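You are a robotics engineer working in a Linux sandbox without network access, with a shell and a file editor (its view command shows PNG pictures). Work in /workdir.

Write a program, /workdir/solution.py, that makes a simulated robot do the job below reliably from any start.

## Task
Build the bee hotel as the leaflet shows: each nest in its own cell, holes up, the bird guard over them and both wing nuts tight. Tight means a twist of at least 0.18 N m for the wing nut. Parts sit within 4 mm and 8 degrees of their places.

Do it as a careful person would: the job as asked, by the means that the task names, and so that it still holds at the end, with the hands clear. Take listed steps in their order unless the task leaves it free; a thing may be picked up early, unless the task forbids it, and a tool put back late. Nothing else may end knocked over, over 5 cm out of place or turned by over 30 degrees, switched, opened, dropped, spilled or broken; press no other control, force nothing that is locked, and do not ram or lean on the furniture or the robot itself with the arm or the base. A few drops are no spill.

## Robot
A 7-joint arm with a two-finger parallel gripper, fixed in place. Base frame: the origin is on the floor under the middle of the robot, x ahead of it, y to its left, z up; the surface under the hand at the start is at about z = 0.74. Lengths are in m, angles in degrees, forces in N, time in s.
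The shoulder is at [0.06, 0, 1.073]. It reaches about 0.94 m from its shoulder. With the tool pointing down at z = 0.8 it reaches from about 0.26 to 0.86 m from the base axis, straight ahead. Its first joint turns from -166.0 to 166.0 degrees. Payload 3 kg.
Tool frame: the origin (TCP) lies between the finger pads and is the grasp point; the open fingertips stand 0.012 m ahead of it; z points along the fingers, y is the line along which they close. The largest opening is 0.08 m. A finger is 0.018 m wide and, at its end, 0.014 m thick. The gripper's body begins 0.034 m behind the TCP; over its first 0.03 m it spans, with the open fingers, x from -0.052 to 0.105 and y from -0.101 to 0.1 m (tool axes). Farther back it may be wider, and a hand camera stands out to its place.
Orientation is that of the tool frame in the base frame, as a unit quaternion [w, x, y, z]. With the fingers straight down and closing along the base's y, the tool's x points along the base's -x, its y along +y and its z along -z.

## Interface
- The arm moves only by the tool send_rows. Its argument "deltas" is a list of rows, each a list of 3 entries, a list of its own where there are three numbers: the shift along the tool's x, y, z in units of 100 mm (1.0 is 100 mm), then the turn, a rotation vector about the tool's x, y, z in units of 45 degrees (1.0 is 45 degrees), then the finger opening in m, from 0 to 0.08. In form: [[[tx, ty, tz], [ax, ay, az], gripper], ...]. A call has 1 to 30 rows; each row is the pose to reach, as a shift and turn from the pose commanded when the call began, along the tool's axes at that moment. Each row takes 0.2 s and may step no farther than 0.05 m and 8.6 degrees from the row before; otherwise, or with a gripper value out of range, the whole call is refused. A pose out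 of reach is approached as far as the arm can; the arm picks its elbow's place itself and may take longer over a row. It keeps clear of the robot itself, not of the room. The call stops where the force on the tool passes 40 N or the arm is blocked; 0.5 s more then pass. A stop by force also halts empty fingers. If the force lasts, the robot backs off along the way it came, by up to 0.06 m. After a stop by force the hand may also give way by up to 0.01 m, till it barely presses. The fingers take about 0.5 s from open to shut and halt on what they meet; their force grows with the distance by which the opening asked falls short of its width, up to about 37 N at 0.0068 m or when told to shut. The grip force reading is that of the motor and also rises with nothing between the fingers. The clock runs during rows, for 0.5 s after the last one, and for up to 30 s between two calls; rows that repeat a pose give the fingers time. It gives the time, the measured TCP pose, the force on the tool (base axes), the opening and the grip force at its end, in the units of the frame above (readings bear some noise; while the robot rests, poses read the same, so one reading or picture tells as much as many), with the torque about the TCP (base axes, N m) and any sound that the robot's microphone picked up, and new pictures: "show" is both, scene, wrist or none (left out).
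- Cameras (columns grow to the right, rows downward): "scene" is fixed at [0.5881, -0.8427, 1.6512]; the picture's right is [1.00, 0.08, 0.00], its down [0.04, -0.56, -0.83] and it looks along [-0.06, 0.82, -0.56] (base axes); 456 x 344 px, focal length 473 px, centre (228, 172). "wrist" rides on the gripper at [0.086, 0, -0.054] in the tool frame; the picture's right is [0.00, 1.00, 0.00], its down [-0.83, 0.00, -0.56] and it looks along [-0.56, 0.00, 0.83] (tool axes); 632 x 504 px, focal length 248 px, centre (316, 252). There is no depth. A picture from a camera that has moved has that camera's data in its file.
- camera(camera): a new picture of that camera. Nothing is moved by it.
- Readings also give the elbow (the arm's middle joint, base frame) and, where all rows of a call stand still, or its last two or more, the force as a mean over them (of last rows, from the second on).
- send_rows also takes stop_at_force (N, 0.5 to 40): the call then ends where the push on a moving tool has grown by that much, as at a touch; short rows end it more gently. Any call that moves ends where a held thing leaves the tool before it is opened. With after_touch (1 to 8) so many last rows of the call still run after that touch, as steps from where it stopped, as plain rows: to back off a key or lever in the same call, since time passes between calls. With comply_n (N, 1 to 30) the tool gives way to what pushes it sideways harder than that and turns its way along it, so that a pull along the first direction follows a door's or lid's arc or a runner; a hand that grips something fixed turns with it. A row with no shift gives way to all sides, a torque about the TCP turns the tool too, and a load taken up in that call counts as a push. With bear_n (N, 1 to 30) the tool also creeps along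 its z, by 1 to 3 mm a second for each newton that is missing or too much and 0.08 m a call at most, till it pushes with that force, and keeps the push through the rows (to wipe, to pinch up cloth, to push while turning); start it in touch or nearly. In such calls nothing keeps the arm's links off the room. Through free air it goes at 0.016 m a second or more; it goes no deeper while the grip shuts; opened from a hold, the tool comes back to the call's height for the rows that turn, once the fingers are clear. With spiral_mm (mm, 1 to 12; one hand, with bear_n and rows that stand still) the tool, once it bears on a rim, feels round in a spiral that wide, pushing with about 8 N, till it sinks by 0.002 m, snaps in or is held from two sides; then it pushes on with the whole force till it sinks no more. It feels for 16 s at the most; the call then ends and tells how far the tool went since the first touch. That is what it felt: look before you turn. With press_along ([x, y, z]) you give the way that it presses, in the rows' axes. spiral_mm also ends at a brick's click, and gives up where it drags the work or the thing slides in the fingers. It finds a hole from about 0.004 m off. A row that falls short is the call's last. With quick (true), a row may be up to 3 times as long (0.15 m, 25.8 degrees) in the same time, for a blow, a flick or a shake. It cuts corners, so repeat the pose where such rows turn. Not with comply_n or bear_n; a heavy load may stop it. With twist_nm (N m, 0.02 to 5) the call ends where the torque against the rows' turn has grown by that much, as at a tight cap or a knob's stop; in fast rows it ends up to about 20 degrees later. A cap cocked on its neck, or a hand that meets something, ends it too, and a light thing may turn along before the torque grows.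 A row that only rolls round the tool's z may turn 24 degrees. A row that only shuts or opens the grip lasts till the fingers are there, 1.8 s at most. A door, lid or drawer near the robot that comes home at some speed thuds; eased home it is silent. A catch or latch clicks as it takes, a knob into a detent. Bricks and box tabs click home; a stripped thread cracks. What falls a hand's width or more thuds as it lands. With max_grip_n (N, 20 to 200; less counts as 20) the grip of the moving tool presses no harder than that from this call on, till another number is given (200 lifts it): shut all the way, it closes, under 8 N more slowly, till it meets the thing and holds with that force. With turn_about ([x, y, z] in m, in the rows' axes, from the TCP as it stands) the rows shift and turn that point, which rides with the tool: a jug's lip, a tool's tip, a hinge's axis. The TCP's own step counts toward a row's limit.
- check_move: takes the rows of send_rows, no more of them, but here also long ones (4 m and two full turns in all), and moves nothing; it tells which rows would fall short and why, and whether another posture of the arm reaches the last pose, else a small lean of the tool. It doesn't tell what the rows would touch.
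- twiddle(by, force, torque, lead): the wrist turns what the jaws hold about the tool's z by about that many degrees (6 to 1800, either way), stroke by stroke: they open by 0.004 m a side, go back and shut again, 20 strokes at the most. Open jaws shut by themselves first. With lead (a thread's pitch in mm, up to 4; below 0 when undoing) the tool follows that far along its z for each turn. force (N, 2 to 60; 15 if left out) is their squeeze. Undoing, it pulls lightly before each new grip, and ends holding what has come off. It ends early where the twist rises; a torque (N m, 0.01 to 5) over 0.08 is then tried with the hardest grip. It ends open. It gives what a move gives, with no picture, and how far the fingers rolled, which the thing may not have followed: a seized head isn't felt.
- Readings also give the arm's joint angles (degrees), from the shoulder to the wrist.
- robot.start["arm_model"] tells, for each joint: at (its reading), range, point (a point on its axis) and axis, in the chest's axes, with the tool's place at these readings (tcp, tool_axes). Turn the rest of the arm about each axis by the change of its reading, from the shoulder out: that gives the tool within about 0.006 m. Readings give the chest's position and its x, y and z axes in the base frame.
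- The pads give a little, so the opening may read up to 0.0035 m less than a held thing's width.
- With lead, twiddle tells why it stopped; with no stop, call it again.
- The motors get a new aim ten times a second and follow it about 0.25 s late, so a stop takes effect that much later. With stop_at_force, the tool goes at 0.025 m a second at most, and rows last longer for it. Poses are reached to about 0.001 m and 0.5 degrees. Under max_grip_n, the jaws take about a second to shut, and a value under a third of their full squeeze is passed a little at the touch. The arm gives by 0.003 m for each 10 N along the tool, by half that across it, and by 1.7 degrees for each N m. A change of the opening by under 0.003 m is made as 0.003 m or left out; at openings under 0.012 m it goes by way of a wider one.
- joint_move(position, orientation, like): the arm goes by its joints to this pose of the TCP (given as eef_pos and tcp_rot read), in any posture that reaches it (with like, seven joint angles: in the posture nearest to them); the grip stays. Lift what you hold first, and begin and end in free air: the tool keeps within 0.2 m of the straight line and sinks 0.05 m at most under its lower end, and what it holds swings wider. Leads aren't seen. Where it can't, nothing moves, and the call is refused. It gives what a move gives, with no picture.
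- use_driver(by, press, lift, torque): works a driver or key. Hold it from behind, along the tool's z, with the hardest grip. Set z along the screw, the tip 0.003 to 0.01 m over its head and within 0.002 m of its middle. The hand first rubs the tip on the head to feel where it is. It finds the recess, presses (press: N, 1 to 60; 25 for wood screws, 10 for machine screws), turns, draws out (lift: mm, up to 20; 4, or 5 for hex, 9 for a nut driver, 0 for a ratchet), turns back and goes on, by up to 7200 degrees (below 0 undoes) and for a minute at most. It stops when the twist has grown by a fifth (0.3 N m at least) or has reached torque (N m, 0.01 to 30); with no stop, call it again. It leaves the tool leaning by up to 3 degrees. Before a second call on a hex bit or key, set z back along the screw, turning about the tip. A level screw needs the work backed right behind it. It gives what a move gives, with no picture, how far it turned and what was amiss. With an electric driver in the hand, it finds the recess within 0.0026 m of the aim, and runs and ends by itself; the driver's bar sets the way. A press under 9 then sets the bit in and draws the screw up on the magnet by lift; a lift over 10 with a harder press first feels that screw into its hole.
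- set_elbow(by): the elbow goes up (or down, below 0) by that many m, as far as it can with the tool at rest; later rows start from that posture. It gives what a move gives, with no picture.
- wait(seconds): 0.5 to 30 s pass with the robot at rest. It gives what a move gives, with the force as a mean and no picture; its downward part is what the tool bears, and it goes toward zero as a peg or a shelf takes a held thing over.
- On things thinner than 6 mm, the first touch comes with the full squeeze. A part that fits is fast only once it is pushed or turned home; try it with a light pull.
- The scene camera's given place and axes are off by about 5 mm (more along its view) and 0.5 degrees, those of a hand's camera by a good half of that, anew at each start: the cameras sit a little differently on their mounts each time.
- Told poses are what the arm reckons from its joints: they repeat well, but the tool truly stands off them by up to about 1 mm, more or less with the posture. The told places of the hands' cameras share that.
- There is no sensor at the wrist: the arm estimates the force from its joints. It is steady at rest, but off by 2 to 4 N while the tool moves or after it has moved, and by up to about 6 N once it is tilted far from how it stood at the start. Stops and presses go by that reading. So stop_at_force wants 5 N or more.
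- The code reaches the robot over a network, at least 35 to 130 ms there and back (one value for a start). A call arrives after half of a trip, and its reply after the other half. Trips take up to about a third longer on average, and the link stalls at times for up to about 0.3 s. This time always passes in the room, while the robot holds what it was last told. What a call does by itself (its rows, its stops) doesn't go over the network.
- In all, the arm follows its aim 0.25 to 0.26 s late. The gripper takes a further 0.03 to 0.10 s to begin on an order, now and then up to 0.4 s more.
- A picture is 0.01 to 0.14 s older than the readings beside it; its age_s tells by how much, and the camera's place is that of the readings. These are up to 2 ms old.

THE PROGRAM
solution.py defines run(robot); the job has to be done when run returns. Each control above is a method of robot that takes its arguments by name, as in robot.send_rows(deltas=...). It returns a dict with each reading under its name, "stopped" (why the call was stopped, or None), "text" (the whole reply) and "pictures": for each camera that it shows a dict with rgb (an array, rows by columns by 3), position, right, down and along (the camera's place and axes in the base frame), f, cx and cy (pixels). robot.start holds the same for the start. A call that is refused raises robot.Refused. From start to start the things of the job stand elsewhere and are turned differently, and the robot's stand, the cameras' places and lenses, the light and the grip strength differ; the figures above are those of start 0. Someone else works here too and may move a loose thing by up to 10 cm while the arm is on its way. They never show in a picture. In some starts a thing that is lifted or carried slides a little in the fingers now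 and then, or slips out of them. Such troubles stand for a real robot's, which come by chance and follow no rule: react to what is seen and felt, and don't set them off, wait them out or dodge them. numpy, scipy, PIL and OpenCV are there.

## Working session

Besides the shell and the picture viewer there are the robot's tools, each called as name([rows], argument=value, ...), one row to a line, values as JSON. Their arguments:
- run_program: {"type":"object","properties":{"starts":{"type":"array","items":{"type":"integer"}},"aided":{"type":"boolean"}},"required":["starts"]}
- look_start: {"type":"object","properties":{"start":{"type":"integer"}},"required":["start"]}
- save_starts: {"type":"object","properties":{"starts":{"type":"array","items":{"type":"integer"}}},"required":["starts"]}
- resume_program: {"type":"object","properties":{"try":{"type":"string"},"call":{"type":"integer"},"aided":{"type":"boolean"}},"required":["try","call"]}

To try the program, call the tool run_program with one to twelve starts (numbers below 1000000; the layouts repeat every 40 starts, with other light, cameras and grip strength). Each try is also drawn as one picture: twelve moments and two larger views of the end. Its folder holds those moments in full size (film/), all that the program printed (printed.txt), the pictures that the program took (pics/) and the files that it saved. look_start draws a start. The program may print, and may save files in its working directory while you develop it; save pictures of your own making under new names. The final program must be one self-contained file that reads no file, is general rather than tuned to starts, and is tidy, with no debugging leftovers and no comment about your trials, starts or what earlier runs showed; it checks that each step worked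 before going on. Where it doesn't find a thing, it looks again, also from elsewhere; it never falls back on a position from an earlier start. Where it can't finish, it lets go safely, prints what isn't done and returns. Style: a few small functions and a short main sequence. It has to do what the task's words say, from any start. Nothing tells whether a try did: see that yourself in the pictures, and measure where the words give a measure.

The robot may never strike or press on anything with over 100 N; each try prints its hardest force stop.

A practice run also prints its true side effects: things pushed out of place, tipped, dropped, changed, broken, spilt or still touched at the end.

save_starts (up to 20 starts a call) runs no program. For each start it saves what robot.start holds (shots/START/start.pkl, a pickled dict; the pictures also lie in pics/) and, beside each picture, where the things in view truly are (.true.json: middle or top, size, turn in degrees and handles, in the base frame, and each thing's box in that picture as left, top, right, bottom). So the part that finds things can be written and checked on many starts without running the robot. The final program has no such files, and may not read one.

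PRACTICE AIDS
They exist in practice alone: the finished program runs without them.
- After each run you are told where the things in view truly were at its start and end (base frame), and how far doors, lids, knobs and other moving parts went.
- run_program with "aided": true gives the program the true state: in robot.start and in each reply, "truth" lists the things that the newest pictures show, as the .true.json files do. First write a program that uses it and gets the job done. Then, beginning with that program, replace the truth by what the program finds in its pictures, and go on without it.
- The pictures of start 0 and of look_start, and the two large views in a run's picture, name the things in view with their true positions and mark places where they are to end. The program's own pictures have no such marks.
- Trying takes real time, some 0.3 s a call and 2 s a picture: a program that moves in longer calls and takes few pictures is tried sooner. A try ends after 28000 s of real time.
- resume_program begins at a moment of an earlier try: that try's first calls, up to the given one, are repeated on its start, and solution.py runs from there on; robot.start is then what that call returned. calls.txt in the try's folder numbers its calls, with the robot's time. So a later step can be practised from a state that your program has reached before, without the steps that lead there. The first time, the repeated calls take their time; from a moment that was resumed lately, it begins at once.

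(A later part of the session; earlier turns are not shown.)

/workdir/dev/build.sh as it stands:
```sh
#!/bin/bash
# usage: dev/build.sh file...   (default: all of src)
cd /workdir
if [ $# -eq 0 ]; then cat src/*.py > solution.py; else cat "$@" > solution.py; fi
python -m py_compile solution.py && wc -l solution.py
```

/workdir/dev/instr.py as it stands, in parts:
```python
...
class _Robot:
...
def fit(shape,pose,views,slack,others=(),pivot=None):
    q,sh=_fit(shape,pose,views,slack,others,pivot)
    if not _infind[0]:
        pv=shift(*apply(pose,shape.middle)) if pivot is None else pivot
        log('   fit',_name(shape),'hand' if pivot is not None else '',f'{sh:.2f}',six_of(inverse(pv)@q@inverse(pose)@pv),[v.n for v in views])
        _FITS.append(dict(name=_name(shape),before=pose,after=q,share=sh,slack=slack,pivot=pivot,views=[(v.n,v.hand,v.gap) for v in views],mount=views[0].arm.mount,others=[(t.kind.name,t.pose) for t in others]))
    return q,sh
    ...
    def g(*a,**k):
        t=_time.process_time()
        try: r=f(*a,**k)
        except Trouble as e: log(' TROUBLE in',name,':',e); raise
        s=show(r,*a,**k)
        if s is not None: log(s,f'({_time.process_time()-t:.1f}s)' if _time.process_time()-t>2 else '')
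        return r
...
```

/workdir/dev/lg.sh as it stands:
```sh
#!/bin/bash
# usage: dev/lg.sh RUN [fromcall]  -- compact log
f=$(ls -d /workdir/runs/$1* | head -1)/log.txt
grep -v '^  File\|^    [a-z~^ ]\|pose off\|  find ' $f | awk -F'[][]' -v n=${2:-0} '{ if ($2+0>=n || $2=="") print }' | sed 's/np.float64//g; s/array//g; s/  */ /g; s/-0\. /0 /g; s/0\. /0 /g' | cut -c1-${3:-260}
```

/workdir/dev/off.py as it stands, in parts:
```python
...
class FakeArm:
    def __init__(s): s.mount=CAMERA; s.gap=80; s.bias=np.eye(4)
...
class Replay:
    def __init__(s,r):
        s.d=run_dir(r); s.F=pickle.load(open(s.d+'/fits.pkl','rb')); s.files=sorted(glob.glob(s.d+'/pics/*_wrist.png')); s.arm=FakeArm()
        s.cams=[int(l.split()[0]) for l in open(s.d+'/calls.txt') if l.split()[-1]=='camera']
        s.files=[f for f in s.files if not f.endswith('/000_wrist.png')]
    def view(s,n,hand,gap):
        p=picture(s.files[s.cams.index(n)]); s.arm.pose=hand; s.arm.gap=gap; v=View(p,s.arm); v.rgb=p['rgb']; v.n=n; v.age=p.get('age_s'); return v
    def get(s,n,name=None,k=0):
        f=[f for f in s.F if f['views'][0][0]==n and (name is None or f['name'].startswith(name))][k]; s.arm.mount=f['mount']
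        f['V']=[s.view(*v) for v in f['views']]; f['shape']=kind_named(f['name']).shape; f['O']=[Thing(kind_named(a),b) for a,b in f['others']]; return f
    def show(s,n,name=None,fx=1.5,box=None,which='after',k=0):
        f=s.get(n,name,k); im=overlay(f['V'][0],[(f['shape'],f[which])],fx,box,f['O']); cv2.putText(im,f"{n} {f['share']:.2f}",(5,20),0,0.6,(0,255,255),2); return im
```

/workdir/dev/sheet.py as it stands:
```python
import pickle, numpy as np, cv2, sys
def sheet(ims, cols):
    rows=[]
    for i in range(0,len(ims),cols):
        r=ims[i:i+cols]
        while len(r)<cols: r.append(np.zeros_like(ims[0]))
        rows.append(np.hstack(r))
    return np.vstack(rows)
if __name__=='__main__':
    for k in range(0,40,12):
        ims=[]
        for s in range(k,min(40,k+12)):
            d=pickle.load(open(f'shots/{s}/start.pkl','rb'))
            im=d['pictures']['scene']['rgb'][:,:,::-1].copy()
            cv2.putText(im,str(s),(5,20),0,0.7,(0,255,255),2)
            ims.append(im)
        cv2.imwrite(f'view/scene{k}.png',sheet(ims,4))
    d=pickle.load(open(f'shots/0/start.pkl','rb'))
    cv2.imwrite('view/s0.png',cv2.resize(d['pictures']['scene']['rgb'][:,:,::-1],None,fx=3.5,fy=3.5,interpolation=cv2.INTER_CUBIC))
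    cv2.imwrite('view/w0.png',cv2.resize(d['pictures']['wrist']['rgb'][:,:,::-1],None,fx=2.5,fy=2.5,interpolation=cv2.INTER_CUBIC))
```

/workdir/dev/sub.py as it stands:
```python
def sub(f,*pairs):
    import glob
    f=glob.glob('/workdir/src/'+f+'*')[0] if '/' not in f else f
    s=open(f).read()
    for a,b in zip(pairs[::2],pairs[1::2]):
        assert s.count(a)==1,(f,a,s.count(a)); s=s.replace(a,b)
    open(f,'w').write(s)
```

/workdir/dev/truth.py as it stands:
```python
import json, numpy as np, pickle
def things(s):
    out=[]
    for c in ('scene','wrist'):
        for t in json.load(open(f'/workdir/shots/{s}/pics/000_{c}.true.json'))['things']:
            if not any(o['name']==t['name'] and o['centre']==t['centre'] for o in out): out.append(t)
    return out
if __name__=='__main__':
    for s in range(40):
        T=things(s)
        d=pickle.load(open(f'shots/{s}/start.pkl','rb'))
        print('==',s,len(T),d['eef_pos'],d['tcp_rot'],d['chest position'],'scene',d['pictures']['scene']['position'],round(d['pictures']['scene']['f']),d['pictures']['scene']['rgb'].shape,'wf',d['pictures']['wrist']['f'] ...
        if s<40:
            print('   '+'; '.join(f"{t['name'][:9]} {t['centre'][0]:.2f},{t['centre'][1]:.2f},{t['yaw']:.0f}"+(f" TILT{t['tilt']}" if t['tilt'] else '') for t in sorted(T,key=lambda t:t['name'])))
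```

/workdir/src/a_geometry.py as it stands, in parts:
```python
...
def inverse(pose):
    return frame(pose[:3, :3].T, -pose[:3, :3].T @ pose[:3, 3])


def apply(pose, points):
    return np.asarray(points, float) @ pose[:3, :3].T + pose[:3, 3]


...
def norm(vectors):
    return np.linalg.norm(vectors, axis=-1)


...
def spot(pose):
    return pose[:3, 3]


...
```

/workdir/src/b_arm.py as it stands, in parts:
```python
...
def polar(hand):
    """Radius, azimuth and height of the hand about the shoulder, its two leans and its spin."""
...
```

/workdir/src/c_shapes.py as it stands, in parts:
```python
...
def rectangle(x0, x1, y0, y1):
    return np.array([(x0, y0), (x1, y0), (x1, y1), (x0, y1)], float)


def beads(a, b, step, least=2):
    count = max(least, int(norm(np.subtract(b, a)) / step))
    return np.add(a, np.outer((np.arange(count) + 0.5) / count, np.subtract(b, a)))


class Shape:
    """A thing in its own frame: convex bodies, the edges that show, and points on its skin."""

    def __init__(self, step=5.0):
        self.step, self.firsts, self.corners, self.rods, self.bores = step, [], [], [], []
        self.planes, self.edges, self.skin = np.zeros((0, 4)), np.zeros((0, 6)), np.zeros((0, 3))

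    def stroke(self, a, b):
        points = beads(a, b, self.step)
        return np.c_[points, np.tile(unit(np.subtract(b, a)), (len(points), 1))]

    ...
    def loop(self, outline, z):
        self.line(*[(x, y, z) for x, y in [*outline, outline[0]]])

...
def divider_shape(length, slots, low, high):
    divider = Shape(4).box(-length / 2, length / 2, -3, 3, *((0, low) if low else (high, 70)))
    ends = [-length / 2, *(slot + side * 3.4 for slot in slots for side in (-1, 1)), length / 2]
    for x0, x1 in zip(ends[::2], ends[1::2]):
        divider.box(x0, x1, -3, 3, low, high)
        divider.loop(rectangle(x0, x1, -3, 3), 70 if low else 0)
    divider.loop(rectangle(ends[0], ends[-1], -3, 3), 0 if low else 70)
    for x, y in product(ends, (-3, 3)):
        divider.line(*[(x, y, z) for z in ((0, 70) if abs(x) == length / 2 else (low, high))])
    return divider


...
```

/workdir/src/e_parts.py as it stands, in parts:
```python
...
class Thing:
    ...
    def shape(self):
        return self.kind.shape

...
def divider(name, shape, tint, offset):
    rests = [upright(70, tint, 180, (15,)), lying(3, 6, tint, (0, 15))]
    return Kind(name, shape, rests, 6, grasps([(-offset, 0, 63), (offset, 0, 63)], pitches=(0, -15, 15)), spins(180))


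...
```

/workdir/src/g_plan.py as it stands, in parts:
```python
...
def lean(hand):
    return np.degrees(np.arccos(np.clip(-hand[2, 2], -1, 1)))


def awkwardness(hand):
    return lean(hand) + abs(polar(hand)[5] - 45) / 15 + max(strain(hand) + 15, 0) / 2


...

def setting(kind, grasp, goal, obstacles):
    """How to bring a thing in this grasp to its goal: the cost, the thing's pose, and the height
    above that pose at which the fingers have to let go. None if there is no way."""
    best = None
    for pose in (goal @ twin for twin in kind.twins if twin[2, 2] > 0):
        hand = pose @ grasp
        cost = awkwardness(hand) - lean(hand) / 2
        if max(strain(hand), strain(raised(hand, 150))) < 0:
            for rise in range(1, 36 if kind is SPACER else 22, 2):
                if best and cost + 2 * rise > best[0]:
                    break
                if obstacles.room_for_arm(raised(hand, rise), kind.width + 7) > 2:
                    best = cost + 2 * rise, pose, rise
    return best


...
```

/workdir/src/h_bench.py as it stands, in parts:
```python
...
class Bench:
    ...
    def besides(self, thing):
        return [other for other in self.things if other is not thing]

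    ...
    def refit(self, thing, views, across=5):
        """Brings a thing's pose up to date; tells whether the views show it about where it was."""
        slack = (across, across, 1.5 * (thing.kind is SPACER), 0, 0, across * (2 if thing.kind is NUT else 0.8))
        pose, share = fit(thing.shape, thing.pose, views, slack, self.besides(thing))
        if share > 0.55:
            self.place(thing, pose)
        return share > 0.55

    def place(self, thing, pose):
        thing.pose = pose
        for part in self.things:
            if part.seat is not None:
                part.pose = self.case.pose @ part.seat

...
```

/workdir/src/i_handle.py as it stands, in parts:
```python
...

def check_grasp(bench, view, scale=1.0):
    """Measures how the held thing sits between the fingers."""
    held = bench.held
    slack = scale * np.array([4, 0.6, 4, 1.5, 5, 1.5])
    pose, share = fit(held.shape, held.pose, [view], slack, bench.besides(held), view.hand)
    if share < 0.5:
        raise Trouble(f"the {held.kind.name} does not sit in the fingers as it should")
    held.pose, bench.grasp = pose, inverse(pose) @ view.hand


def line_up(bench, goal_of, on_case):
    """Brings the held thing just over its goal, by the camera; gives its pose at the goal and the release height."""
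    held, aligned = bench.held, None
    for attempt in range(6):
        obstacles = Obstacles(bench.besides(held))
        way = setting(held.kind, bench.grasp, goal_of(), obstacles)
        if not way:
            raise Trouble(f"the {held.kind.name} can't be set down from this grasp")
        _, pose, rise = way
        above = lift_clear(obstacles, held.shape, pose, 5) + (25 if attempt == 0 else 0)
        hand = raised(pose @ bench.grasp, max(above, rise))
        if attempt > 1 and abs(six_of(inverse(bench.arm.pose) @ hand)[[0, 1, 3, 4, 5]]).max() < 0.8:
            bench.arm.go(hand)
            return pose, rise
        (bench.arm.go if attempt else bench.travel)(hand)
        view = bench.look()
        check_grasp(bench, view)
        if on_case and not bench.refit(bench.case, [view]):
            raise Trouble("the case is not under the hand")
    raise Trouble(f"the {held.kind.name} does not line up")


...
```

View /workdir/view/a.png

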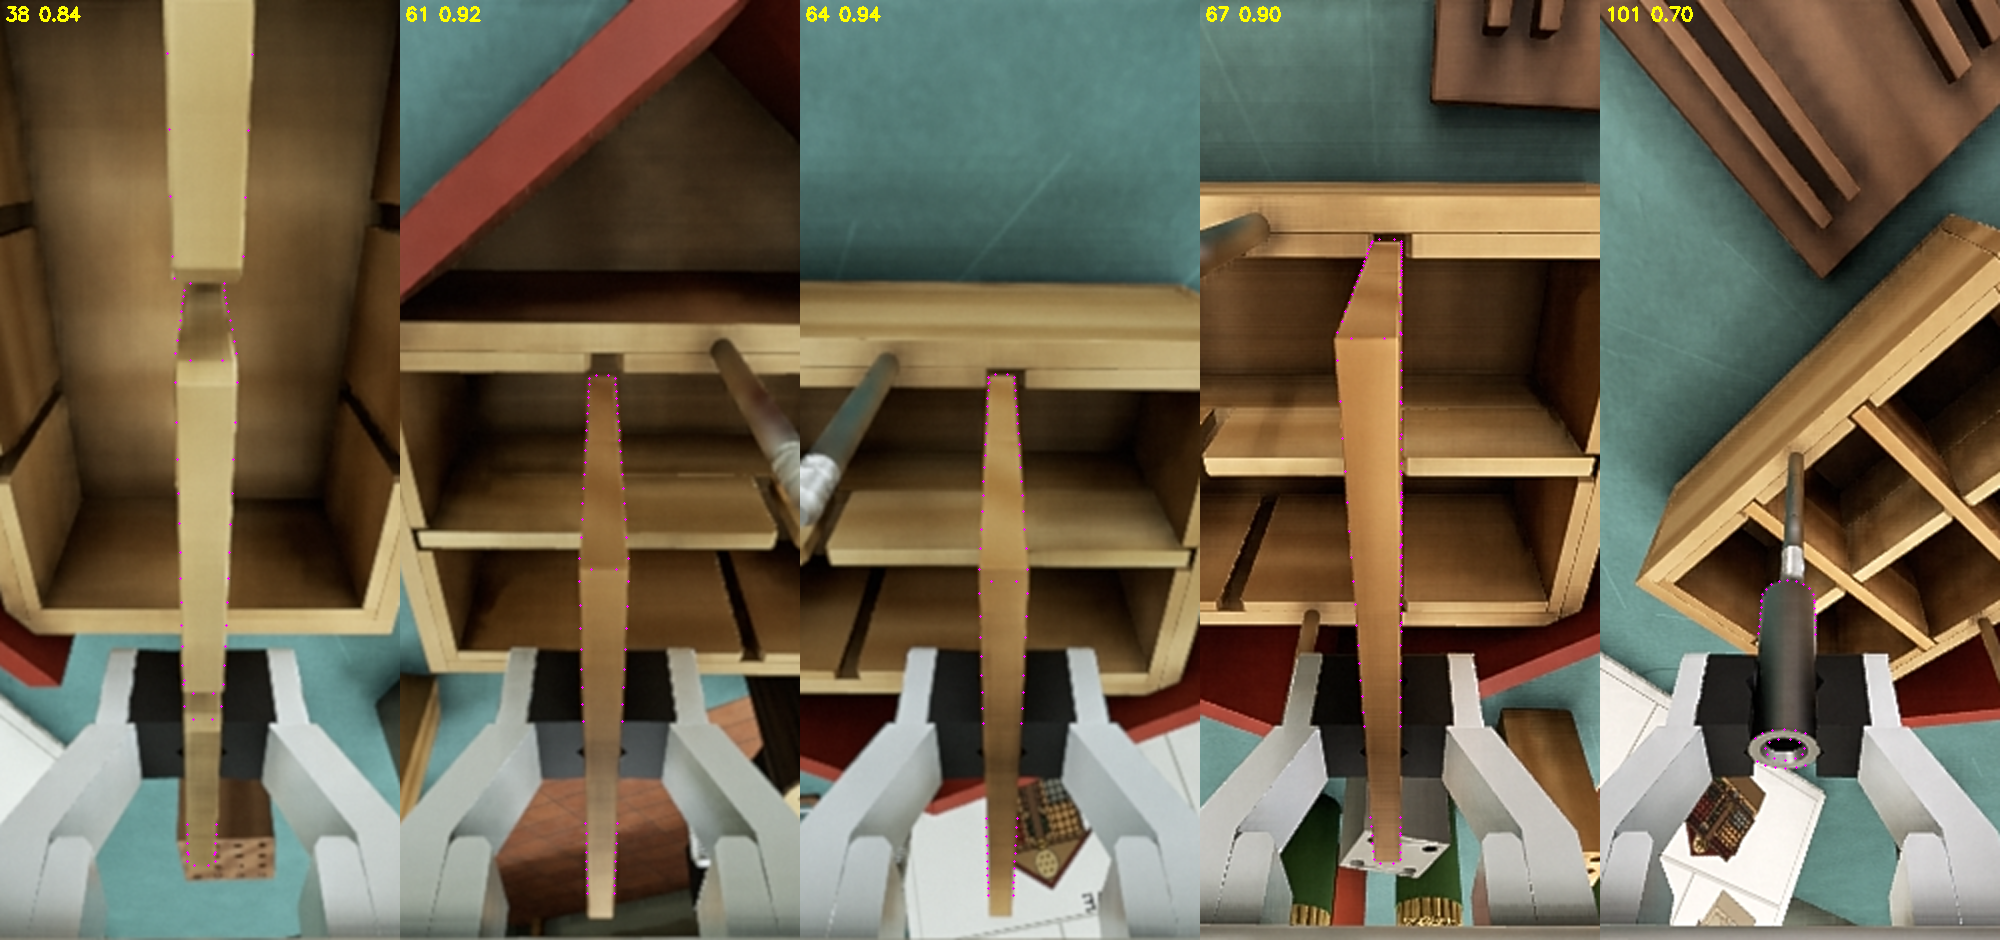

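```bash
cd /workdir && python - <<'E'
import sys; sys.path.insert(0,'dev')
from sub import sub
sub('c_','''    def __init__(self, step=5.0):
        self.step, self.firsts, self.corners, self.rods, self.bores = step, [], [], [], []
''','''    def __init__(self, step=5.0, least=2):
        self.step, self.least, self.firsts, self.corners, self.rods, self.bores = step, least, [], [], [], []
''','points = beads(a, b, self.step)','points = beads(a, b, self.step, self.least)',
'divider = Shape(4).box','divider = Shape(5, 6).box',
'''        divider.loop(rectangle(x0, x1, -3, 3), 70 if low else 0)
''','''        divider.loop(rectangle(x0 + 2 * (x0 > ends[0]), x1 - 2 * (x1 < ends[-1]), -3, 3), 70 if low else 0)
''')
sub('g_','def setting(kind, grasp, goal, obstacles):','def setting(kind, grasp, goal, obstacles, near=None):',
'''        cost = awkwardness(hand) - lean(hand) / 2
''','''        cost = awkwardness(hand) - lean(hand) / 2 + (0 if near is None else abs(polar(hand)[5] - polar(near)[5]))
''')
sub('i_','way = setting(held.kind, bench.grasp, goal_of(), obstacles)','way = setting(held.kind, bench.grasp, goal_of(), obstacles, bench.arm.pose if attempt else None)',
'''    slack = scale * np.array([4, 0.6, 4, 1.5, 5, 1.5])
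    pose, share = fit(held.shape, held.pose, [view], slack, bench.besides(held), view.hand)
''','''    fits = [fit(held.shape, held.pose, [view], slack, bench.besides(held), view.hand)
            for slack in ((1, 0.5, 1, 0.7, 0.7, 0.7), (5, 0.6, 7, 1.5, 8, 1.5))]
    pose, share = fits[int(fits[1][1] > fits[0][1] + 0.06)]
''','def check_grasp(bench, view, scale=1.0):','def check_grasp(bench, view):')
sub('h_','''        if share > 0.55:
            self.place(thing, pose)
        return share > 0.55
''','''        there = share > (0.4 if norm(apply(pose, thing.shape.middle) - thing.middle) < 1.5 else 0.55)
        if there:
            self.place(thing, pose)
        return there
''')
E
python - <<'E'
import sys; sys.path.insert(0,'/workdir/dev')
from off import *
for r in ('013_start0','013_start41','013_start44'):
    R=Replay(r)
    for f in R.F:
        if f['pivot'] is not None:
            f=R.get(f['views'][0][0],f['name']); o=[]
            for slack in ((1, 0.5, 1, 0.7, 0.7, 0.7), (5, 0.6, 7, 1.5, 8, 1.5)):
                q,s=fit(f['shape'],f['before'],f['V'],slack,f['O'],f['pivot']); g=inverse(q)@f['pivot']; o.append(f"{s:.2f} {spot(g)} {np.degrees(np.arcsin(g[2,0])):.2f}")
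            print(r,f['V'][0].n,f['name'],o)
E
cd /workdir; dev/build.sh src/*.py dev/instr.py
```

```text
013_start0 36 long divider ['0.83 [42.66 -0.05 63.43] -0.29', '0.83 [42.68 -0.06 63.41] -0.31']
013_start0 38 long divider ['0.75 [42.5  -0.17 63.37] 0.23', '0.75 [42.14 -0.11 63.07] 1.63']
013_start0 53 short divider ['0.93 [-15.82  -0.1   62.9 ] 0.50', '0.91 [-15.24  -0.09  62.  ] 0.80']
013_start0 56 short divider ['0.96 [-15.49  -0.08  62.42] 0.56', '0.93 [-15.93  -0.11  63.12] 0.33']
013_start0 59 short divider ['0.93 [-15.89  -0.09  62.81] 0.59', '0.92 [-14.81  -0.11  63.26] -1.23']
013_start0 61 short divider ['0.86 [-14.73  -0.11  62.9 ] -0.85', '0.94 [-15.36  -0.1   62.06] 0.84']
013_start0 64 short divider ['0.96 [-15.56  -0.1   62.49] 0.61', '0.94 [-15.81  -0.13  62.92] 0.46']
013_start0 67 short divider ['0.99 [-15.29  -0.11  63.68] -1.06', '0.97 [-14.75  -0.11  62.88] -0.79']
013_start41 37 long divider ['0.85 [42.1  -0.24 63.72] -0.00', '0.83 [42.03 -0.23 63.8 ] 0.10']
013_start41 39 long divider ['0.69 [42.38 -0.15 63.29] -0.32', '0.71 [42.   -0.15 63.71] 0.20']
013_start41 41 long divider ['0.74 [42.36 -0.17 63.5 ] -0.41', '0.76 [42.2  -0.14 63.71] -0.17']
013_start41 46 long divider ['0.89 [43.17 -0.25 63.25] -0.51', '0.83 [42.08 -0.25 63.89] -0.03']
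013_start41 48 long divider ['0.77 [42.89 -0.13 64.04] -1.81', '0.76 [42.14 -0.09 63.85] -0.07']
013_start41 63 short divider ['0.86 [15.85 -0.2  63.63] -0.18', '0.87 [15.84 -0.2  63.64] -0.18']
013_start41 65 short divider ['0.84 [16.26 -0.3  61.61] 0.16', '0.91 [15.84 -0.22 63.61] -0.15']
013_start41 67 short divider ['0.87 [15.81 -0.22 63.72] -0.16', '0.87 [15.81 -0.21 63.73] -0.15']
013_start41 82 short divider ['0.95 [15.67 -0.24 63.74] 0.10', '0.95 [15.65 -0.24 63.8 ] 0.12']
013_start41 84 short divider ['0.96 [15.69 -0.23 63.78] 0.10', '0.96 [15.68 -0.23 63.79] 0.11']
013_start41 99 spacer ['0.80 [-0.33 -0.23 34.05] 0.10', '0.80 [-0.69 -0.18 34.26] -0.02']
013_start41 101 spacer ['0.66 [-0.51 -0.09 34.16] -0.06', '0.70 [ 0.08 -0.34 33.85] 0.38']
013_start44 36 long divider ['0.88 [42.52 -0.02 63.27] -0.50', '0.84 [41.16  0.02 63.95] -0.20']
013_start44 38 long divider ['0.90 [42.5  -0.02 63.31] -0.46', '0.87 [42.49 -0.02 63.3 ] -0.43']
1149 solution.py
```

run_program(starts=[0,44])

```text
start 0: the program ran to its end; ended at 307 s after 188 calls; force stops 0; side effects: hotel oak is still touched; picture: runs/014_start0/film.png
truly, at the start (base frame, m): bee hotel case middle [0.423, 0.431, 0.814], turned -78.0 degrees; long divider middle [0.577, 0.189, 0.79], turned -35.0 degrees; short divider middle [0.519, 0.154, 0.79], turned -35.0 degrees; spacer middle [0.723, 0.294, 0.759], turned -92.0 degrees; short divider middle [0.486, 0.106, 0.79], turned -35.0 degrees; spacer middle [0.586, 0.306, 0.759], turned 119.0 degrees; pale nest block middle [0.155, 0.542, 0.785], turned 5.0 degrees; reed bundle middle [-0.007, 0.553, 0.785], turned -10.0 degrees; red nest block middle [0.082, 0.587, 0.785], turned -126.0 degrees; grey nest block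 middle [0.193, 0.63, 0.785], turned -100.0 degrees; brown nest block middle [0.319, 0.679, 0.785], turned 106.0 degrees; reed bundle middle [0.064, 0.754, 0.785], turned -168.0 degrees; nest log middle [0.255, 0.311, 0.785], turned 97.0 degrees; bird guard middle [0.804, 0.307, 0.748], turned -73.0 degrees; wing nut middle [0.647, 0.065, 0.772], turned -35.0 degrees; wing nut middle [0.614, 0.018, 0.772], turned -35.0 degrees
truly, at the end (base frame, m): bee hotel case middle [0.423, 0.431, 0.814], turned -78.0 degrees; long divider middle [0.388, 0.424, 0.788], turned 102.0 degrees; short divider middle [0.382, 0.452, 0.788], turned 12.0 degrees; spacer middle [0.447, 0.437, 0.842], turned -58.0 degrees; short divider middle [0.395, 0.395, 0.788], turned 12.0 degrees; spacer middle [0.329, 0.412, 0.842], turned 145.0 degrees; pale nest block middle [0.405, 0.487, 0.798], turned -78.0 degrees; reed bundle middle [-0.007, 0.553, 0.785], turned -10.0 degrees; red nest block middle [0.429, 0.373, 0.798], turned -168.0 degrees; grey nest block middle [0.193, 0.63, 0.785], turned -100.0 degrees; brown nest block middle [0.368, 0.694, 0.785], turned 106.0 degrees; reed bundle middle [0.416, 0.429, 0.798], turned -141.0 degrees; nest log middle [0.478, 0.443, 0.798], turned 57.0 degrees; bird guard middle [0.804, 0.307, 0.748], turned -73.0 degrees; wing nut middle [0.647, 0.065, 0.772], turned -35.0 degrees; wing nut middle [0.614, 0.018, 0.772], turned -35.0 degrees
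  ],
       [ 0.26, -0.97,  0.  ,  0.  ],
       [ 0.  ,  0.  ,  1.  ,  0.  ],
       [ 0.  ,  0.  ,  0.  ,  1.  ]]), array([[-1., -0.,  0.,  0.],
       [ 0., -1.,  0.,  0.],
       [ 0.,  0.,  1.,  0.],
       [ 0.,  0.,  0.,  1.]]), array([[-0.97,  0.26,  0.  ,  0.  ],
       [-0.26, -0.97,  0.  ,  0.  ],
       [ 0.  ,  0.  ,  1.  ,  0.  ],
       [ 0.  ,  0.  ,  0.  ,  1.  ]]), array([[-0.87,  0.5 ,  0.  ,  0.  ],
       [-0.5 , -0.87,  0.  ,  0.  ],
       [ 0.  ,  0.  ,  1.  ,  0.  ],
       [ 0.  ,  0.  ,  0.  ,  1.  ]]), array([[-0.71,  0.71,  0.  ,  0.  ],
       [-0.71, -0.71,  0.  ,  0.  ],
       [ 0.  ,  0.  ,  1.  ,  0.  ],
       [ 0.  ,  0.  ,  0.  ,  1.  ]]), array([[-0.5 ,  0.87,  0.  ,  0.  ],
       [-0.87, -0.5 ,  0.  ,  0.  ],
       [ 0.  ,  0.  ,  1.  ,  0.  ],
       [ 0.  ,  0.  ,  0.  ,  1.  ]]), array([[-0.26,  0.97,  0.  ,  0.  ],
       [-0.97, -0.26,  0.  ,  0.  ],
       [ 0.  ,  0.  ,  1.  ,  0.  ],
       [ 0.  ,  0.  ,  0.  ,  1.  ]]), array([[-0.,  1.,  0.,  0.],
       [-1., -0.,  0.,  0.],
       [ 0.,  0.,  1.,  0.],
       [ 0.,  0.,  0.,  1.]]), array([[ 0.26,  0.97,  0.  ,  0.  ],
       [-0.97,  0.26,  0.  ,  0.  ],
       [ 0.  ,  0.  ,  1.  ,  0.  ],
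       [ 0.  ,  0.  ,  0.  ,  1.  ]]), array([[ 0.5 ,  0.87,  0.  ,  0.  ],
       [-0.87,  0.5 ,  0.  ,  0.  ],
       [ 0.  ,  0.  ,  1.  ,  0.  ],
       [ 0.  ,  0.  ,  0.  ,  1.  ]]), array([[ 0.71,  0.71,  0.  ,  0.  ],
       [-0.71,  0.71,  0.  ,  0.  ],
       [ 0.  ,  0.  ,  1.  ,  0.  ],
       [ 0.  ,  0.  ,  0.  ,  1.  ]]), array([[ 0.87,  0.5 ,  0.  ,  0.  ],
       [-0.5 ,  0.87,  0.  ,  0.  ],
       [ 0.  ,  0.  ,  1.  ,  0.  ],
       [ 0.  ,  0.  ,  0.  ,  1.  ]]), array([[ 0.97,  0.26,  0.  ,  0.  ],
       [-0.26,  0.97,  0.  ,  0.  ],
       [ 0.  ,  0.  ,  1.  ,  0.  ],
       [ 0.  ,  0.  ,  0.  ,  1.  ]])], slack=(6, 6, 0, 0, 0, 4))]
long divider seated True
short divider seated False
short divider seated True
spacer seated True
spacer seated True
nest log seated True
reed bundle seated False
pale nest block seated True
red nest block seated True
^^^^^^^^^^^^^^^^^^
  File "solution.py", line 1133, in g
    try: r=f(*a,**k)
           ~^^^^^^^^
  File "solution.py", line 1068, in install
    pick(bench, thing, grasp, views)
    ~~~~^^^^^^^^^^^^^^^^^^^^^^^^^^^^
  File "solution.py", line 988, in pick
    raise Trouble(f"the fingers met something at the {thing.kind.name}")
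<run_path>.Trouble: the fingers met something at the brown nest block

start 44: the program ran to its end; ended at 200 s after 135 calls; force stops 0; side effects: hotel spacer0 is still touched; picture: runs/014_start44/film.png
truly, at the start (base frame, m): bee hotel case middle [0.66, 0.111, 0.814], turned 1.0 degrees; long divider middle [0.597, -0.16, 0.79], turned -90.0 degrees; short divider middle [0.535, -0.132, 0.79], turned -90.0 degrees; spacer middle [0.443, -0.206, 0.759], turned -160.0 degrees; short divider middle [0.477, -0.132, 0.79], turned -90.0 degrees; spacer middle [0.419, -0.305, 0.759], turned -31.0 degrees; pale nest block middle [0.781, 0.443, 0.785], turned -112.0 degrees; reed bundle middle [0.514, 0.579, 0.785], turned 58.0 degrees; red nest block middle [0.614, 0.466, 0.785], turned 111.0 degrees; grey nest block middle [0.559, 0.376, 0.785], turned -86.0 degrees; brown nest block middle [0.691, 0.349, 0.785], turned 0.0 degrees; reed bundle middle [0.565, 0.292, 0.785], turned -110.0 degrees; nest log middle [0.739, 0.578, 0.785], turned 79.0 degrees; bird guard middle [0.804, -0.169, 0.748], turned -95.0 degrees; wing nut middle [0.535, -0.288, 0.772], turned -90.0 degrees; wing nut middle [0.477, -0.288, 0.772], turned -90.0 degrees
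truly, at the end (base frame, m): bee hotel case middle [0.66, 0.112, 0.814], turned 1.0 degrees; long divider middle [0.66, 0.076, 0.788], turned -179.0 degrees; short divider middle [0.631, 0.076, 0.788], turned -89.0 degrees; spacer middle [0.657, 0.131, 0.921], turned -111.0 degrees; short divider middle [0.689, 0.076, 0.788], turned -89.0 degrees; spacer middle [0.661, 0.015, 0.842], turned 26.0 degrees; pale nest block middle [0.781, 0.443, 0.785], turned -112.0 degrees; reed bundle middle [0.514, 0.579, 0.785], turned 58.0 degrees; red nest block middle [0.614, 0.466, 0.785], turned 111.0 degrees; grey nest block middle [0.559, 0.376, 0.785], turned -86.0 degrees; brown nest block middle [0.691, 0.349, 0.785], turned 0.0 degrees; reed bundle middle [0.565, 0.292, 0.785], turned -110.0 degrees; nest log middle [0.739, 0.578, 0.785], turned 79.0 degrees; bird guard middle [0.804, -0.169, 0.748], turned -95.0 degrees; wing nut middle [0.535, -0.288, 0.772], turned -90.0 degrees; wing nut middle [0.477, -0.288, 0.772], turned -90.0 degrees
[]
long divider seated True
short divider seated False
short divider seated True
spacer seated True
n run
    install(bench, kind, seat)
    ~~~~~~~^^^^^^^^^^^^^^^^^^^
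  File "solution.py", line 1133, in g
    try: r=f(*a,**k)
           ~^^^^^^^^
  File "solution.py", line 1069, in install
    put(bench, goal_of, direct)
    ~~~^^^^^^^^^^^^^^^^^^^^^^^^
  File "solution.py", line 1041, in put
    raise Trouble(f"the {held.kind.name} does not go in")
<run_path>.Trouble: the spacer does not go in
```

```bash
cd /workdir && grep 'find' runs/014_start0/log.txt | sed 's/np.float64//g; s/array//g' | cut -c1-200 | tail -9; dev/lg.sh 014_start0 68 220 | grep -v 'grip\|fit case'; echo; dev/lg.sh 014_start44 105 220
```

```text
[25]   find red nest block (([ 82., 587., 785.]), (1.0)) [(0.3, 0.48, 0.8)]
[25]   find grey nest block (([194., 630., 785.]), (1.0)) [(0.44, 0.78, 0.75), (0.01, 0.2, 0.26), (0.0, 0.22, 0.08)]
[25]   find brown nest block (([321., 678., 785.]), (1.0)) [(0.4, 0.61, 0.81), (0.04, 0.16, 0.47), (0.02, 0.16, 0.33)]
[25]   find reed bundle (([ 66., 754., 785.]), (1.0)) [(0.15, 0.46, 0.57), (0.1, 0.35, 0.53), (0.0, 0.17, 0.15)]
[25]   find reed bundle None [(0.1, 0.35, 0.53), (0.0, 0.17, 0.15)]
[25]   find wing nut (([614.,  18., 772.]), (1.0)) [(0.36, 0.51, 0.84), (0.27, 0.39, 0.83), (0.25, 0.51, 0.7)]
[25]   find wing nut (([647.,  66., 772.]), (1.0)) [(0.27, 0.39, 0.83), (0.19, 0.39, 0.7), (0.15, 0.39, 0.62)]
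[25]   find spacer (([586., 306., 759.]), (1.0)) [(0.38, 0.66, 0.76), (0.26, 0.5, 0.73), (0.24, 0.54, 0.67)]
[25]   find spacer (([724., 293., 759.]), (1.0)) [(0.24, 0.54, 0.67), (0.21, 0.48, 0.66), (0.1, 0.4, 0.5)]
[71] fit short divider hand 0.96 [-0.22 -0.04 0.27 -0.2 0 0.19] [71]
[71] fit short divider hand 0.96 [-0.22 -0.04 0.29 -0.21 -0.01 0.19] [71]
[73] fit short divider hand 0.93 [-0.05 -0.02 -0.01 0.06 -0.02 0.02] [73]
[73] fit short divider hand 0.93 [-0.05 -0.03 -0.01 0.08 -0.02 0.03] [73]
[74] lined up rise 1 [530.39 48.78 890.39 0 0 -36.7 ] in case [29. 0 12. 0 0 90.] 
[75] CALL send_rows {'stop_at_force': 8.0} | time_s: 135.7 ; eef_pos: [0.4099, 0.399, 0.8158] ; ft_force: [0.4, -1.8, 1.6] ; wrist_torque: [0.02, -0.01, 0.09] ; opening: 0.0059 ; grasp_force: 37.4 ; joint angles: [52.4, 
[75] feel False left [ 0.39 0.06 -0.59] F [0.4, -1.8, 1.6] j [52.4, 23.2, -3.3, 130.6, 2.6, 26.5, 35.2] 
[78] fit short divider 0.86 [ 0.04 -0.1 1.71 -0.23 0.45 -0.25] [78]
[78] === installed short divider t=138.3 
[78] plan spacer [608.62 30.16 773.88 0 0 44.84] g [ 0 0 34.] 
[78] plan spacer [725.52 23.83 773.54 0 0 51.17] g [0 0 34.] 
[80] fit spacer 0.73 [ 0.2 0.02 0.45 0 0 0 ] [80]
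[82] fit spacer 0.74 [ 0.16 0.06 -0.85 0 0 0 ] [82, 80]
[84] feel True left [0 0 0.] F [1.2, -1.0, 1.8] j [29.1, 37.7, 1.0, 112.6, -1.1, 29.8, -44.2] 
[88] fit spacer hand 0.84 [-0.41 0.14 -0.34 0.24 -0.39 0 ] [88]
[88] fit spacer hand 0.83 [ 0.25 0.03 -0.79 0.07 -1.1 0 ] [88]
[90] fit spacer hand 0.72 [ 0.34 -0.05 -0.28 0.2 -0.03 0 ] [90]
[90] fit spacer hand 0.77 [ 0.99 0.07 -0.67 0.47 -0.43 0.01] [90]
[91] lined up rise 1 [491.45 56.83 927.44 0 0 44.94] in case [ 0 -61. 82. 0 0 180.] 
[92] feel True left [0 0 0.] F [0.3, -0.4, 2.1] j [40.6, 13.1, 15.5, 139.1, -7.5, 28.5, -39.1] 
[95] fit spacer 0.71 [ 0.65 -0.03 0.23 0.41 -0.26 0 ] [95]
[95] === installed spacer t=163.1 
[95] plan spacer [725.52 23.83 773.54 0 0 51.17] g [0 0 34.] 
[97] fit spacer 0.78 [-0.21 0.54 0.42 0 0 0 ] [97]
[99] fit spacer 0.75 [-0.07 -0.02 -0.71 0 0 0 ] [99, 97]
[101] feel True left [0 0 0.] F [1.0, -0.7, 2.0] j [22.5, 54.5, 1.8, 79.6, -2.1, 45.9, -50.0] 
[105] fit spacer hand 0.73 [ 0.1 0.18 -0.14 -0.1 -0.06 0 ] [105]
[105] fit spacer hand 0.75 [ 0.5 0.17 -0.38 -0.16 -0.4 0.01] [105]
[107] fit spacer hand 0.67 [ 0.31 0.04 -0.22 -0.09 -0.03 0 ] [107]
[107] fit spacer hand 0.70 [ 1.05 0 -0.65 -0.21 -0.37 0 ] [107]
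[108] lined up rise 1 [584.45 48.38 927.71 0 0 38.42] in case [ 0 61. 82. 0 0 165.] 
[109] feel True left [0 0 0.] F [1.5, -1.5, 2.1] j [38.7, 24.6, 9.6, 119.9, -6.8, 35.9, -34.1] 
[112] fit spacer 0.81 [ 0.33 -0.07 0.6 0.41 0.08 0 ] [112]
[112] === installed spacer t=188.1 
[112] plan nest log [367.47 57.94 825. -9.52 11.6 39.37] g [0 0 85.] 
[114] fit nest log 0.93 [ 0.66 -0.81 0 0 0 -0.45] [114]
[116] fit nest log 0.88 [-0.09 0.12 0 0 0 -0.09] [116, 114]
[118] feel True left [0 0 0.] F [0.7, -0.7, 1.2] j [41.3, 6.7, 17.7, 153.3, -20.3, 33.8, -19.8] 
[122] fit nest log hand 0.89 [ 0.11 -0.08 0.43 -0.19 -0.19 0.02] [122]
[122] fit nest log hand 0.89 [ 0.11 -0.08 0.43 -0.2 -0.2 0.07] [122]
[124] fit nest log hand 0.92 [ 0.1 -0.02 -0.14 -0.06 0.03 0.02] [124]
[124] fit nest log hand 0.92 [ 0.11 -0.02 -0.15 -0.06 0.03 0.04] [124]
[125] lined up rise 13 [610.9 46.57 978.39 -2.92 14.77 10.34] in case [ 0 93.5 12. 0 0 135. ] 
[127] feel True left [0 0 0.] F [0.7, 0.0, 0.3] j [38.3, 35.3, 10.2, 99.9, -9.8, 60.6, -3.4] 
[130] fit nest log 0.83 [-0.51 0.03 -0.8 0.17 -0.31 -0.1 ] [130]
[130] === installed nest log t=214.9 
[130] plan reed bundle [754.34 89.56 825. 0 0 45.43] g [ 0 0 85.] 
[132] fit reed bundle 0.62 [-2.1 0.46 0 0 0 0 ] [132]
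[134] fit reed bundle 0.64 [ 0.06 -0.33 0 0 0 0 ] [134, 132]
[136] feel True left [ 0 0 0.] F [0.4, -0.9, 1.5] j [71.3, 58.7, 27.7, 69.9, -28.1, 57.9, -32.7] 
[140] fit reed bundle hand 0.62 [-0.89 -0.23 -1.2 -0.56 0.21 0 ] [140]
[140] fit reed bundle hand 0.72 [-1.18 -0.32 -1.61 -0.68 0.55 0.05] [140]
[142] fit reed bundle hand 0.63 [ 0.08 -0.08 -0.07 -0.18 0.03 0 ] [142]
[142] fit reed bundle hand 0.66 [ 0.07 -0.09 -0.14 -0.18 0.07 0.01] [142]
[143] lined up rise 3 [558.76 50.21 976.47 0 0 111.67] in case [ 0 29. 12. 0 0 -120.] 
[145] feel True left [0 0 0.] F [0.2, 0.1, 2.7] j [22.0, 26.2, 27.3, 124.6, -21.0, 33.7, -97.3] 
[148] fit reed bundle 0.45 [-0.56 -1.02 -0.29 0.64 -0.7 0 ] [148]
[148] === installed reed bundle t=246.3 
[148] plan pale nest block [550.41 80.04 825. 0 0 104.66] g [0 0 85.] 
[150] fit pale nest block 0.78 [ 0.36 0.13 0 0 0 -0.03] [150]
[152] fit pale nest block 0.68 [ 0.21 0.21 0 0 0 0.34] [152, 150]
[154] feel True left [0 0 0.] F [0.1, 0.3, 0.7] j [42.7, 30.0, 35.7, 125.4, -31.8, 33.7, -83.0] 
[158] fit pale nest block hand 0.66 [-0.04 -0.14 0.87 -0.15 -0.54 -0.1 ] [158]
[158] fit pale nest block hand 0.65 [-0.06 -0.13 0.88 -0.22 -0.56 -0.17] [158]
[160] fit pale nest block hand 0.74 [ 0.09 0.01 -0.16 0.21 -0.16 0.02] [160]
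[160] fit pale nest block hand 0.76 [ 0.11 0.01 -0.18 0.22 -0.17 0.04] [160]
[161] lined up rise 1 [596.17 54.7 915.88 0 0 47.04] in case [-58. 29. 12. 0 0 180.] 
[162] feel True left [0 0 0.] F [1.8, -1.2, 0.3] j [29.7, 30.7, 25.1, 116.6, -21.0, 36.8, -33.2] 
[165] fit pale nest block 0.92 [ 0.31 0.19 -0.25 -0.09 0.08 0 ] [165]
[165] === installed pale nest block t=271.9 
[165] plan red nest block [587.26 87.84 825. 0 0 56.29] g [ 0 0 85.] 
[167] fit red nest block 0.84 [-0.1 0.29 0 0 0 -0.19] [167]
[169] fit red nest block 0.75 [ 0.18 -0.09 0 0 0 0.03] [169, 167]
[171] feel True left [0 0 0.] F [1.0, -0.5, 1.2] j [51.5, 35.4, 36.3, 117.3, -33.9, 37.6, -33.4] 
[175] fit red nest block hand 0.80 [-0.6 -0.09 0.26 -0.23 0.07 -0.13] [175]
[175] fit red nest block hand 0.80 [-0.64 -0.09 0.28 -0.24 0.05 -0.16] [175]
[177] fit red nest block hand 0.82 [-0.22 0 0.03 0.06 -0.18 0.03] [177]
[177] fit red nest block hand 0.81 [-0.23 0 0.04 0.06 -0.19 0.03] [177]
[178] lined up rise 1 [524.56 45.29 915.46 0 0 56.38] in case [ 58. 29. 12. 0 0 180.] 
[179] feel True left [0 0 0.] F [1.0, 0.2, -1.7] j [18.4, 21.4, 25.3, 132.2, -18.8, 29.1, -42.6] 
[182] fit red nest block 0.96 [ 0.33 0.42 -0.87 0.18 0.16 -0.15] [182]
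[182] === installed red nest block t=297.8 
[182] plan brown nest block [726.7 68.99 825. 0 0 38.3 ] g [ 0 0 85.] 
[184] fit brown nest block 0.75 [-0.78 0.53 0 0 0 -0.88] [184]
[186] fit brown nest block 0.42 [ 0.13 0.04 0 0 0 0.11] [186, 184]
[188] CALL send_rows {'stop_at_force': 8.0} | time_s: 307.2 ; eef_pos: [0.3202, 0.6793, 0.8422] ; ft_force: [0.2, -0.4, 0.1] ; wrist_torque: [0.01, 0.16, 0.11] ; opening: 0.0618 ; grasp_force: 0.0 ; joint angles: [48.2, 
[188] feel False left [ 0.35 0.33 17.2 ] F [0.2, -0.4, 0.1] j [48.2, 51.5, 27.9, 80.6, -27.0, 54.4, -23.4] 
[188] TROUBLE in install : the fingers met something at the brown nest block
[188] Traceback (most recent call last):
<run_path>.Trouble: the fingers met something at the brown nest block


[105] fit spacer hand 0.70 [ 0.11 -0.03 0.63 -0.12 -0.13 -0.03] [105]
[105] fit spacer hand 0.84 [-5.89 -0.03 4.93 -0.26 2.5 -0.04] [105]
[105] fit case 0.96 [ 0.39 -0.18 0 0 0 0.04] [105]
[107] fit spacer hand 0.59 [-0.09 -0.02 0 -0.06 0.07 -0.01] [107]
[107] fit spacer hand 0.64 [-1.41 -0.15 0.62 -0.27 0.94 0.04] [107]
[107] fit case 0.96 [ 0.12 -0.07 0 0 0 -0.01] [107]
[109] fit spacer hand 0.64 [-0.11 -0.1 -0.02 -0.05 0.1 0.01] [109]
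[109] fit spacer hand 0.71 [-1.37 -0.09 0.57 -0.07 0.9 0.04] [109]
[109] fit case 0.96 [-0.08 -0.05 0 0 0 0 ] [109]
[111] fit spacer hand 0.77 [-0.19 -0.04 0.06 0.1 -0.05 0.03] [111]
[111] fit spacer hand 0.78 [-1.07 -0.05 0.52 0.14 0.35 0.06] [111]
[111] fit case 0.95 [ 0.09 0.05 0 0 0 0.01] [111]
[112] lined up rise 1 [611.11 12.4 935.35 -8.62 7.3 48.37] in case [0 61. 82. 0 0 60.] 
[113] CALL send_rows {'stop_at_force': 8.0} | time_s: 179.3 ; eef_pos: [0.6568, 0.1316, 0.923] ; ft_force: [-0.3, -1.7, 0.5] ; wrist_torque: [0.31, 0.09, -0.08] ; opening: 0.0123 ; grasp_force: 31.2 ; joint angles: [52.1
[113] feel False left [-0.04 0.32 58.65] F [-0.3, -1.7, 0.5] j [52.1, 31.7, -42.1, 105.9, 14.3, 58.2, -56.2] 
[116] fit spacer hand 0.82 [-0.08 -0.04 -0.13 -0.05 0.08 0 ] [116]
[116] fit spacer hand 0.84 [-0.51 -0.05 0.05 -0.07 0.49 0.02] [116]
[116] fit case 0.95 [ 0.11 0.13 0 0 0 0 ] [116]
[118] fit spacer hand 0.70 [-0.13 -0.01 -0.09 -0.07 0.03 -0.01] [118]
[118] fit spacer hand 0.70 [-0.7 -0.04 0.18 -0.17 0.34 -0.01] [118]
[118] fit case 0.97 [-0.12 0.02 0 0 0 -0.01] [118]
[119] lined up rise 1 [610.9 12.4 935.59 -8.5 7.05 48.35] in case [0 61. 82. 0 0 60.] 
[120] CALL send_rows {'stop_at_force': 8.0} | time_s: 186.0 ; eef_pos: [0.6569, 0.131, 0.9227] ; ft_force: [0.4, -1.3, 1.1] ; wrist_torque: [0.21, -0.04, -0.01] ; opening: 0.0122 ; grasp_force: 31.1 ; joint angles: [51.0
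[120] feel False left [ 0.25 -0.17 58.11] F [0.4, -1.3, 1.1] j [51.0, 30.9, -40.8, 106.3, 13.4, 57.4, -55.6] 
[123] fit spacer hand 0.82 [-0.14 -0.04 -0.18 -0.07 -0.05 0 ] [123]
[123] fit spacer hand 0.77 [-0.51 -0.08 0 -0.12 0.13 0.03] [123]
[123] fit case 0.96 [-0.29 -0.24 0 0 0 0 ] [123]
[125] fit spacer hand 0.75 [-0.02 -0.02 -0.2 -0.03 0.09 0 ] [125]
[125] fit spacer hand 0.75 [-0.32 -0.04 -0.07 -0.05 0.34 0.02] [125]
[125] fit case 0.97 [ 0.27 0 0 0 0 0 ] [125]
[126] lined up rise 1 [610.57 12.36 935.83 -8.43 6.86 48.4 ] in case [ 0 61. 82. 0 0 60.] 
[127] CALL send_rows {'stop_at_force': 8.0} | time_s: 192.6 ; eef_pos: [0.6567, 0.1306, 0.9229] ; ft_force: [0.5, -0.6, 1.6] ; wrist_torque: [0.22, -0.12, -0.09] ; opening: 0.0122 ; grasp_force: 31.2 ; joint angles: [50.
[127] feel False left [ 0.28 -0.07 58.07] F [0.5, -0.6, 1.6] j [50.0, 30.6, -39.7, 106.3, 12.3, 57.4, -54.5] 
[130] fit spacer hand 0.80 [ 0.03 -0.05 -0.3 -0.08 0.07 -0.01] [130]
[130] fit spacer hand 0.80 [-0.04 -0.07 -0.28 -0.16 0.17 0.02] [130]
[130] fit case 0.96 [-0.03 0.25 0 0 0 0.02] [130]
[132] fit spacer hand 0.67 [ 0.04 -0.01 -0.31 -0.07 0.06 -0.01] [132]
[132] fit spacer hand 0.67 [-0.03 -0.01 -0.29 -0.09 0.16 -0.01] [132]
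[132] fit case 0.94 [-0.05 -0.06 0 0 0 -0.02] [132]
[133] lined up rise 1 [610.39 12.37 935.97 -8.29 6.57 48.38] in case [0 61. 82. 0 0 60.] 
[134] CALL send_rows {'stop_at_force': 8.0} | time_s: 199.2 ; eef_pos: [0.656, 0.1314, 0.9226] ; ft_force: [0.8, 0.3, 0.0] ; wrist_torque: [0.05, 0.11, -0.05] ; opening: 0.0122 ; grasp_force: 31.0 ; joint angles: [48.8, 
[134] feel False left [-0.22 0.66 57.63] F [0.8, 0.3, 0.0] j [48.8, 29.8, -38.2, 106.7, 11.9, 57.0, -54.7] 
[135] TROUBLE in install : the spacer does not go in
[135] Traceback (most recent call last):
<run_path>.Trouble: the spacer does not go in
```

```bash
cd /workdir && dev/lg.sh 014_start44 78 200 | head -32 | grep -v 'fit case'; python - <<'E'
import sys; sys.path.insert(0,'dev')
from off import *
R=Replay('014_start44'); b=(256,240,376,420)
ns=sorted({f['views'][0][0] for f in R.F if f['pivot'] is not None and f['name']=='spacer'}); print(ns)
cv2.imwrite('view/a.png',sheet([R.show(n,'spacer',4,b,k=1) for n in [ns[0],ns[1],105,107,111,116,123,132]],4))
E
```

```text
[80] fit spacer 0.77 [-0.11 0.19 0.13 0 0 0 ] [80]
[82] fit spacer 0.77 [ 0.04 -0.08 -0.36 0 0 0 ] [82, 80]
[84] feel True left [0 0 0.] F [-0.4, -0.6, 0.2] j [0.5, 30.1, -33.9, 137.8, 45.8, 23.0, -73.1] 
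[85] grip 0 gap 11.8 f 31.5 
[88] fit spacer hand 0.80 [-0.03 0.09 0.05 0.02 -0.17 0 ] [88]
[88] fit spacer hand 0.83 [ 0.19 0.17 -0.03 0.18 -0.47 0.01] [88]
[90] fit spacer hand 0.67 [ 0.13 0.04 -0.05 0.26 -0.05 0 ] [90]
[90] fit spacer hand 0.72 [ 0.55 0.17 -0.26 0.53 -0.45 0.02] [90]
[91] lined up rise 1 [601.32 1.41 928.07 0 0 44.25] in case [ 0 -61. 82. 0 0 45.] 
[92] feel True left [ 0 0 0.] F [0.0, 0.6, 0.5] j [34.6, 31.8, -34.1, 114.9, 26.4, 41.2, -61.6] 
[93] grip 20 gap 19.5 f 0.0 
[95] fit spacer 0.88 [-0.24 -0.11 0.38 0.17 -0.21 0 ] [95]
[95] === installed spacer t=156.8 
[95] plan spacer [434.9 -28.29 773.59 -10.29 10.92 43.29] g [ 0 0 34.] 
[97] fit spacer 0.72 [ 0.04 0.2 0.39 0 0 0 ] [97]
[99] fit spacer 0.74 [-0.16 -0.25 0.12 0 0 0 ] [99, 97]
[101] feel True left [0 0 0.] F [0.3, 1.3, -1.5] j [22.3, 31.4, -42.3, 139.4, 23.9, 31.8, -54.8] 
[102] grip 0 gap 12.3 f 30.8 
[105] fit spacer hand 0.70 [ 0.11 -0.03 0.63 -0.12 -0.13 -0.03] [105]
[105] fit spacer hand 0.84 [-5.89 -0.03 4.93 -0.26 2.5 -0.04] [105]
[107] fit spacer hand 0.59 [-0.09 -0.02 0 -0.06 0.07 -0.01] [107]
[107] fit spacer hand 0.64 [-1.41 -0.15 0.62 -0.27 0.94 0.04] [107]
[109] fit spacer hand 0.64 [-0.11 -0.1 -0.02 -0.05 0.1 0.01] [109]
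[109] fit spacer hand 0.71 [-1.37 -0.09 0.57 -0.07 0.9 0.04] [109]
[111] fit spacer hand 0.77 [-0.19 -0.04 0.06 0.1 -0.05 0.03] [111]
[111] fit spacer hand 0.78 [-1.07 -0.05 0.52 0.14 0.35 0.06] [111]
[88, 90, 105, 107, 109, 111, 116, 118, 123, 125, 130, 132]
```

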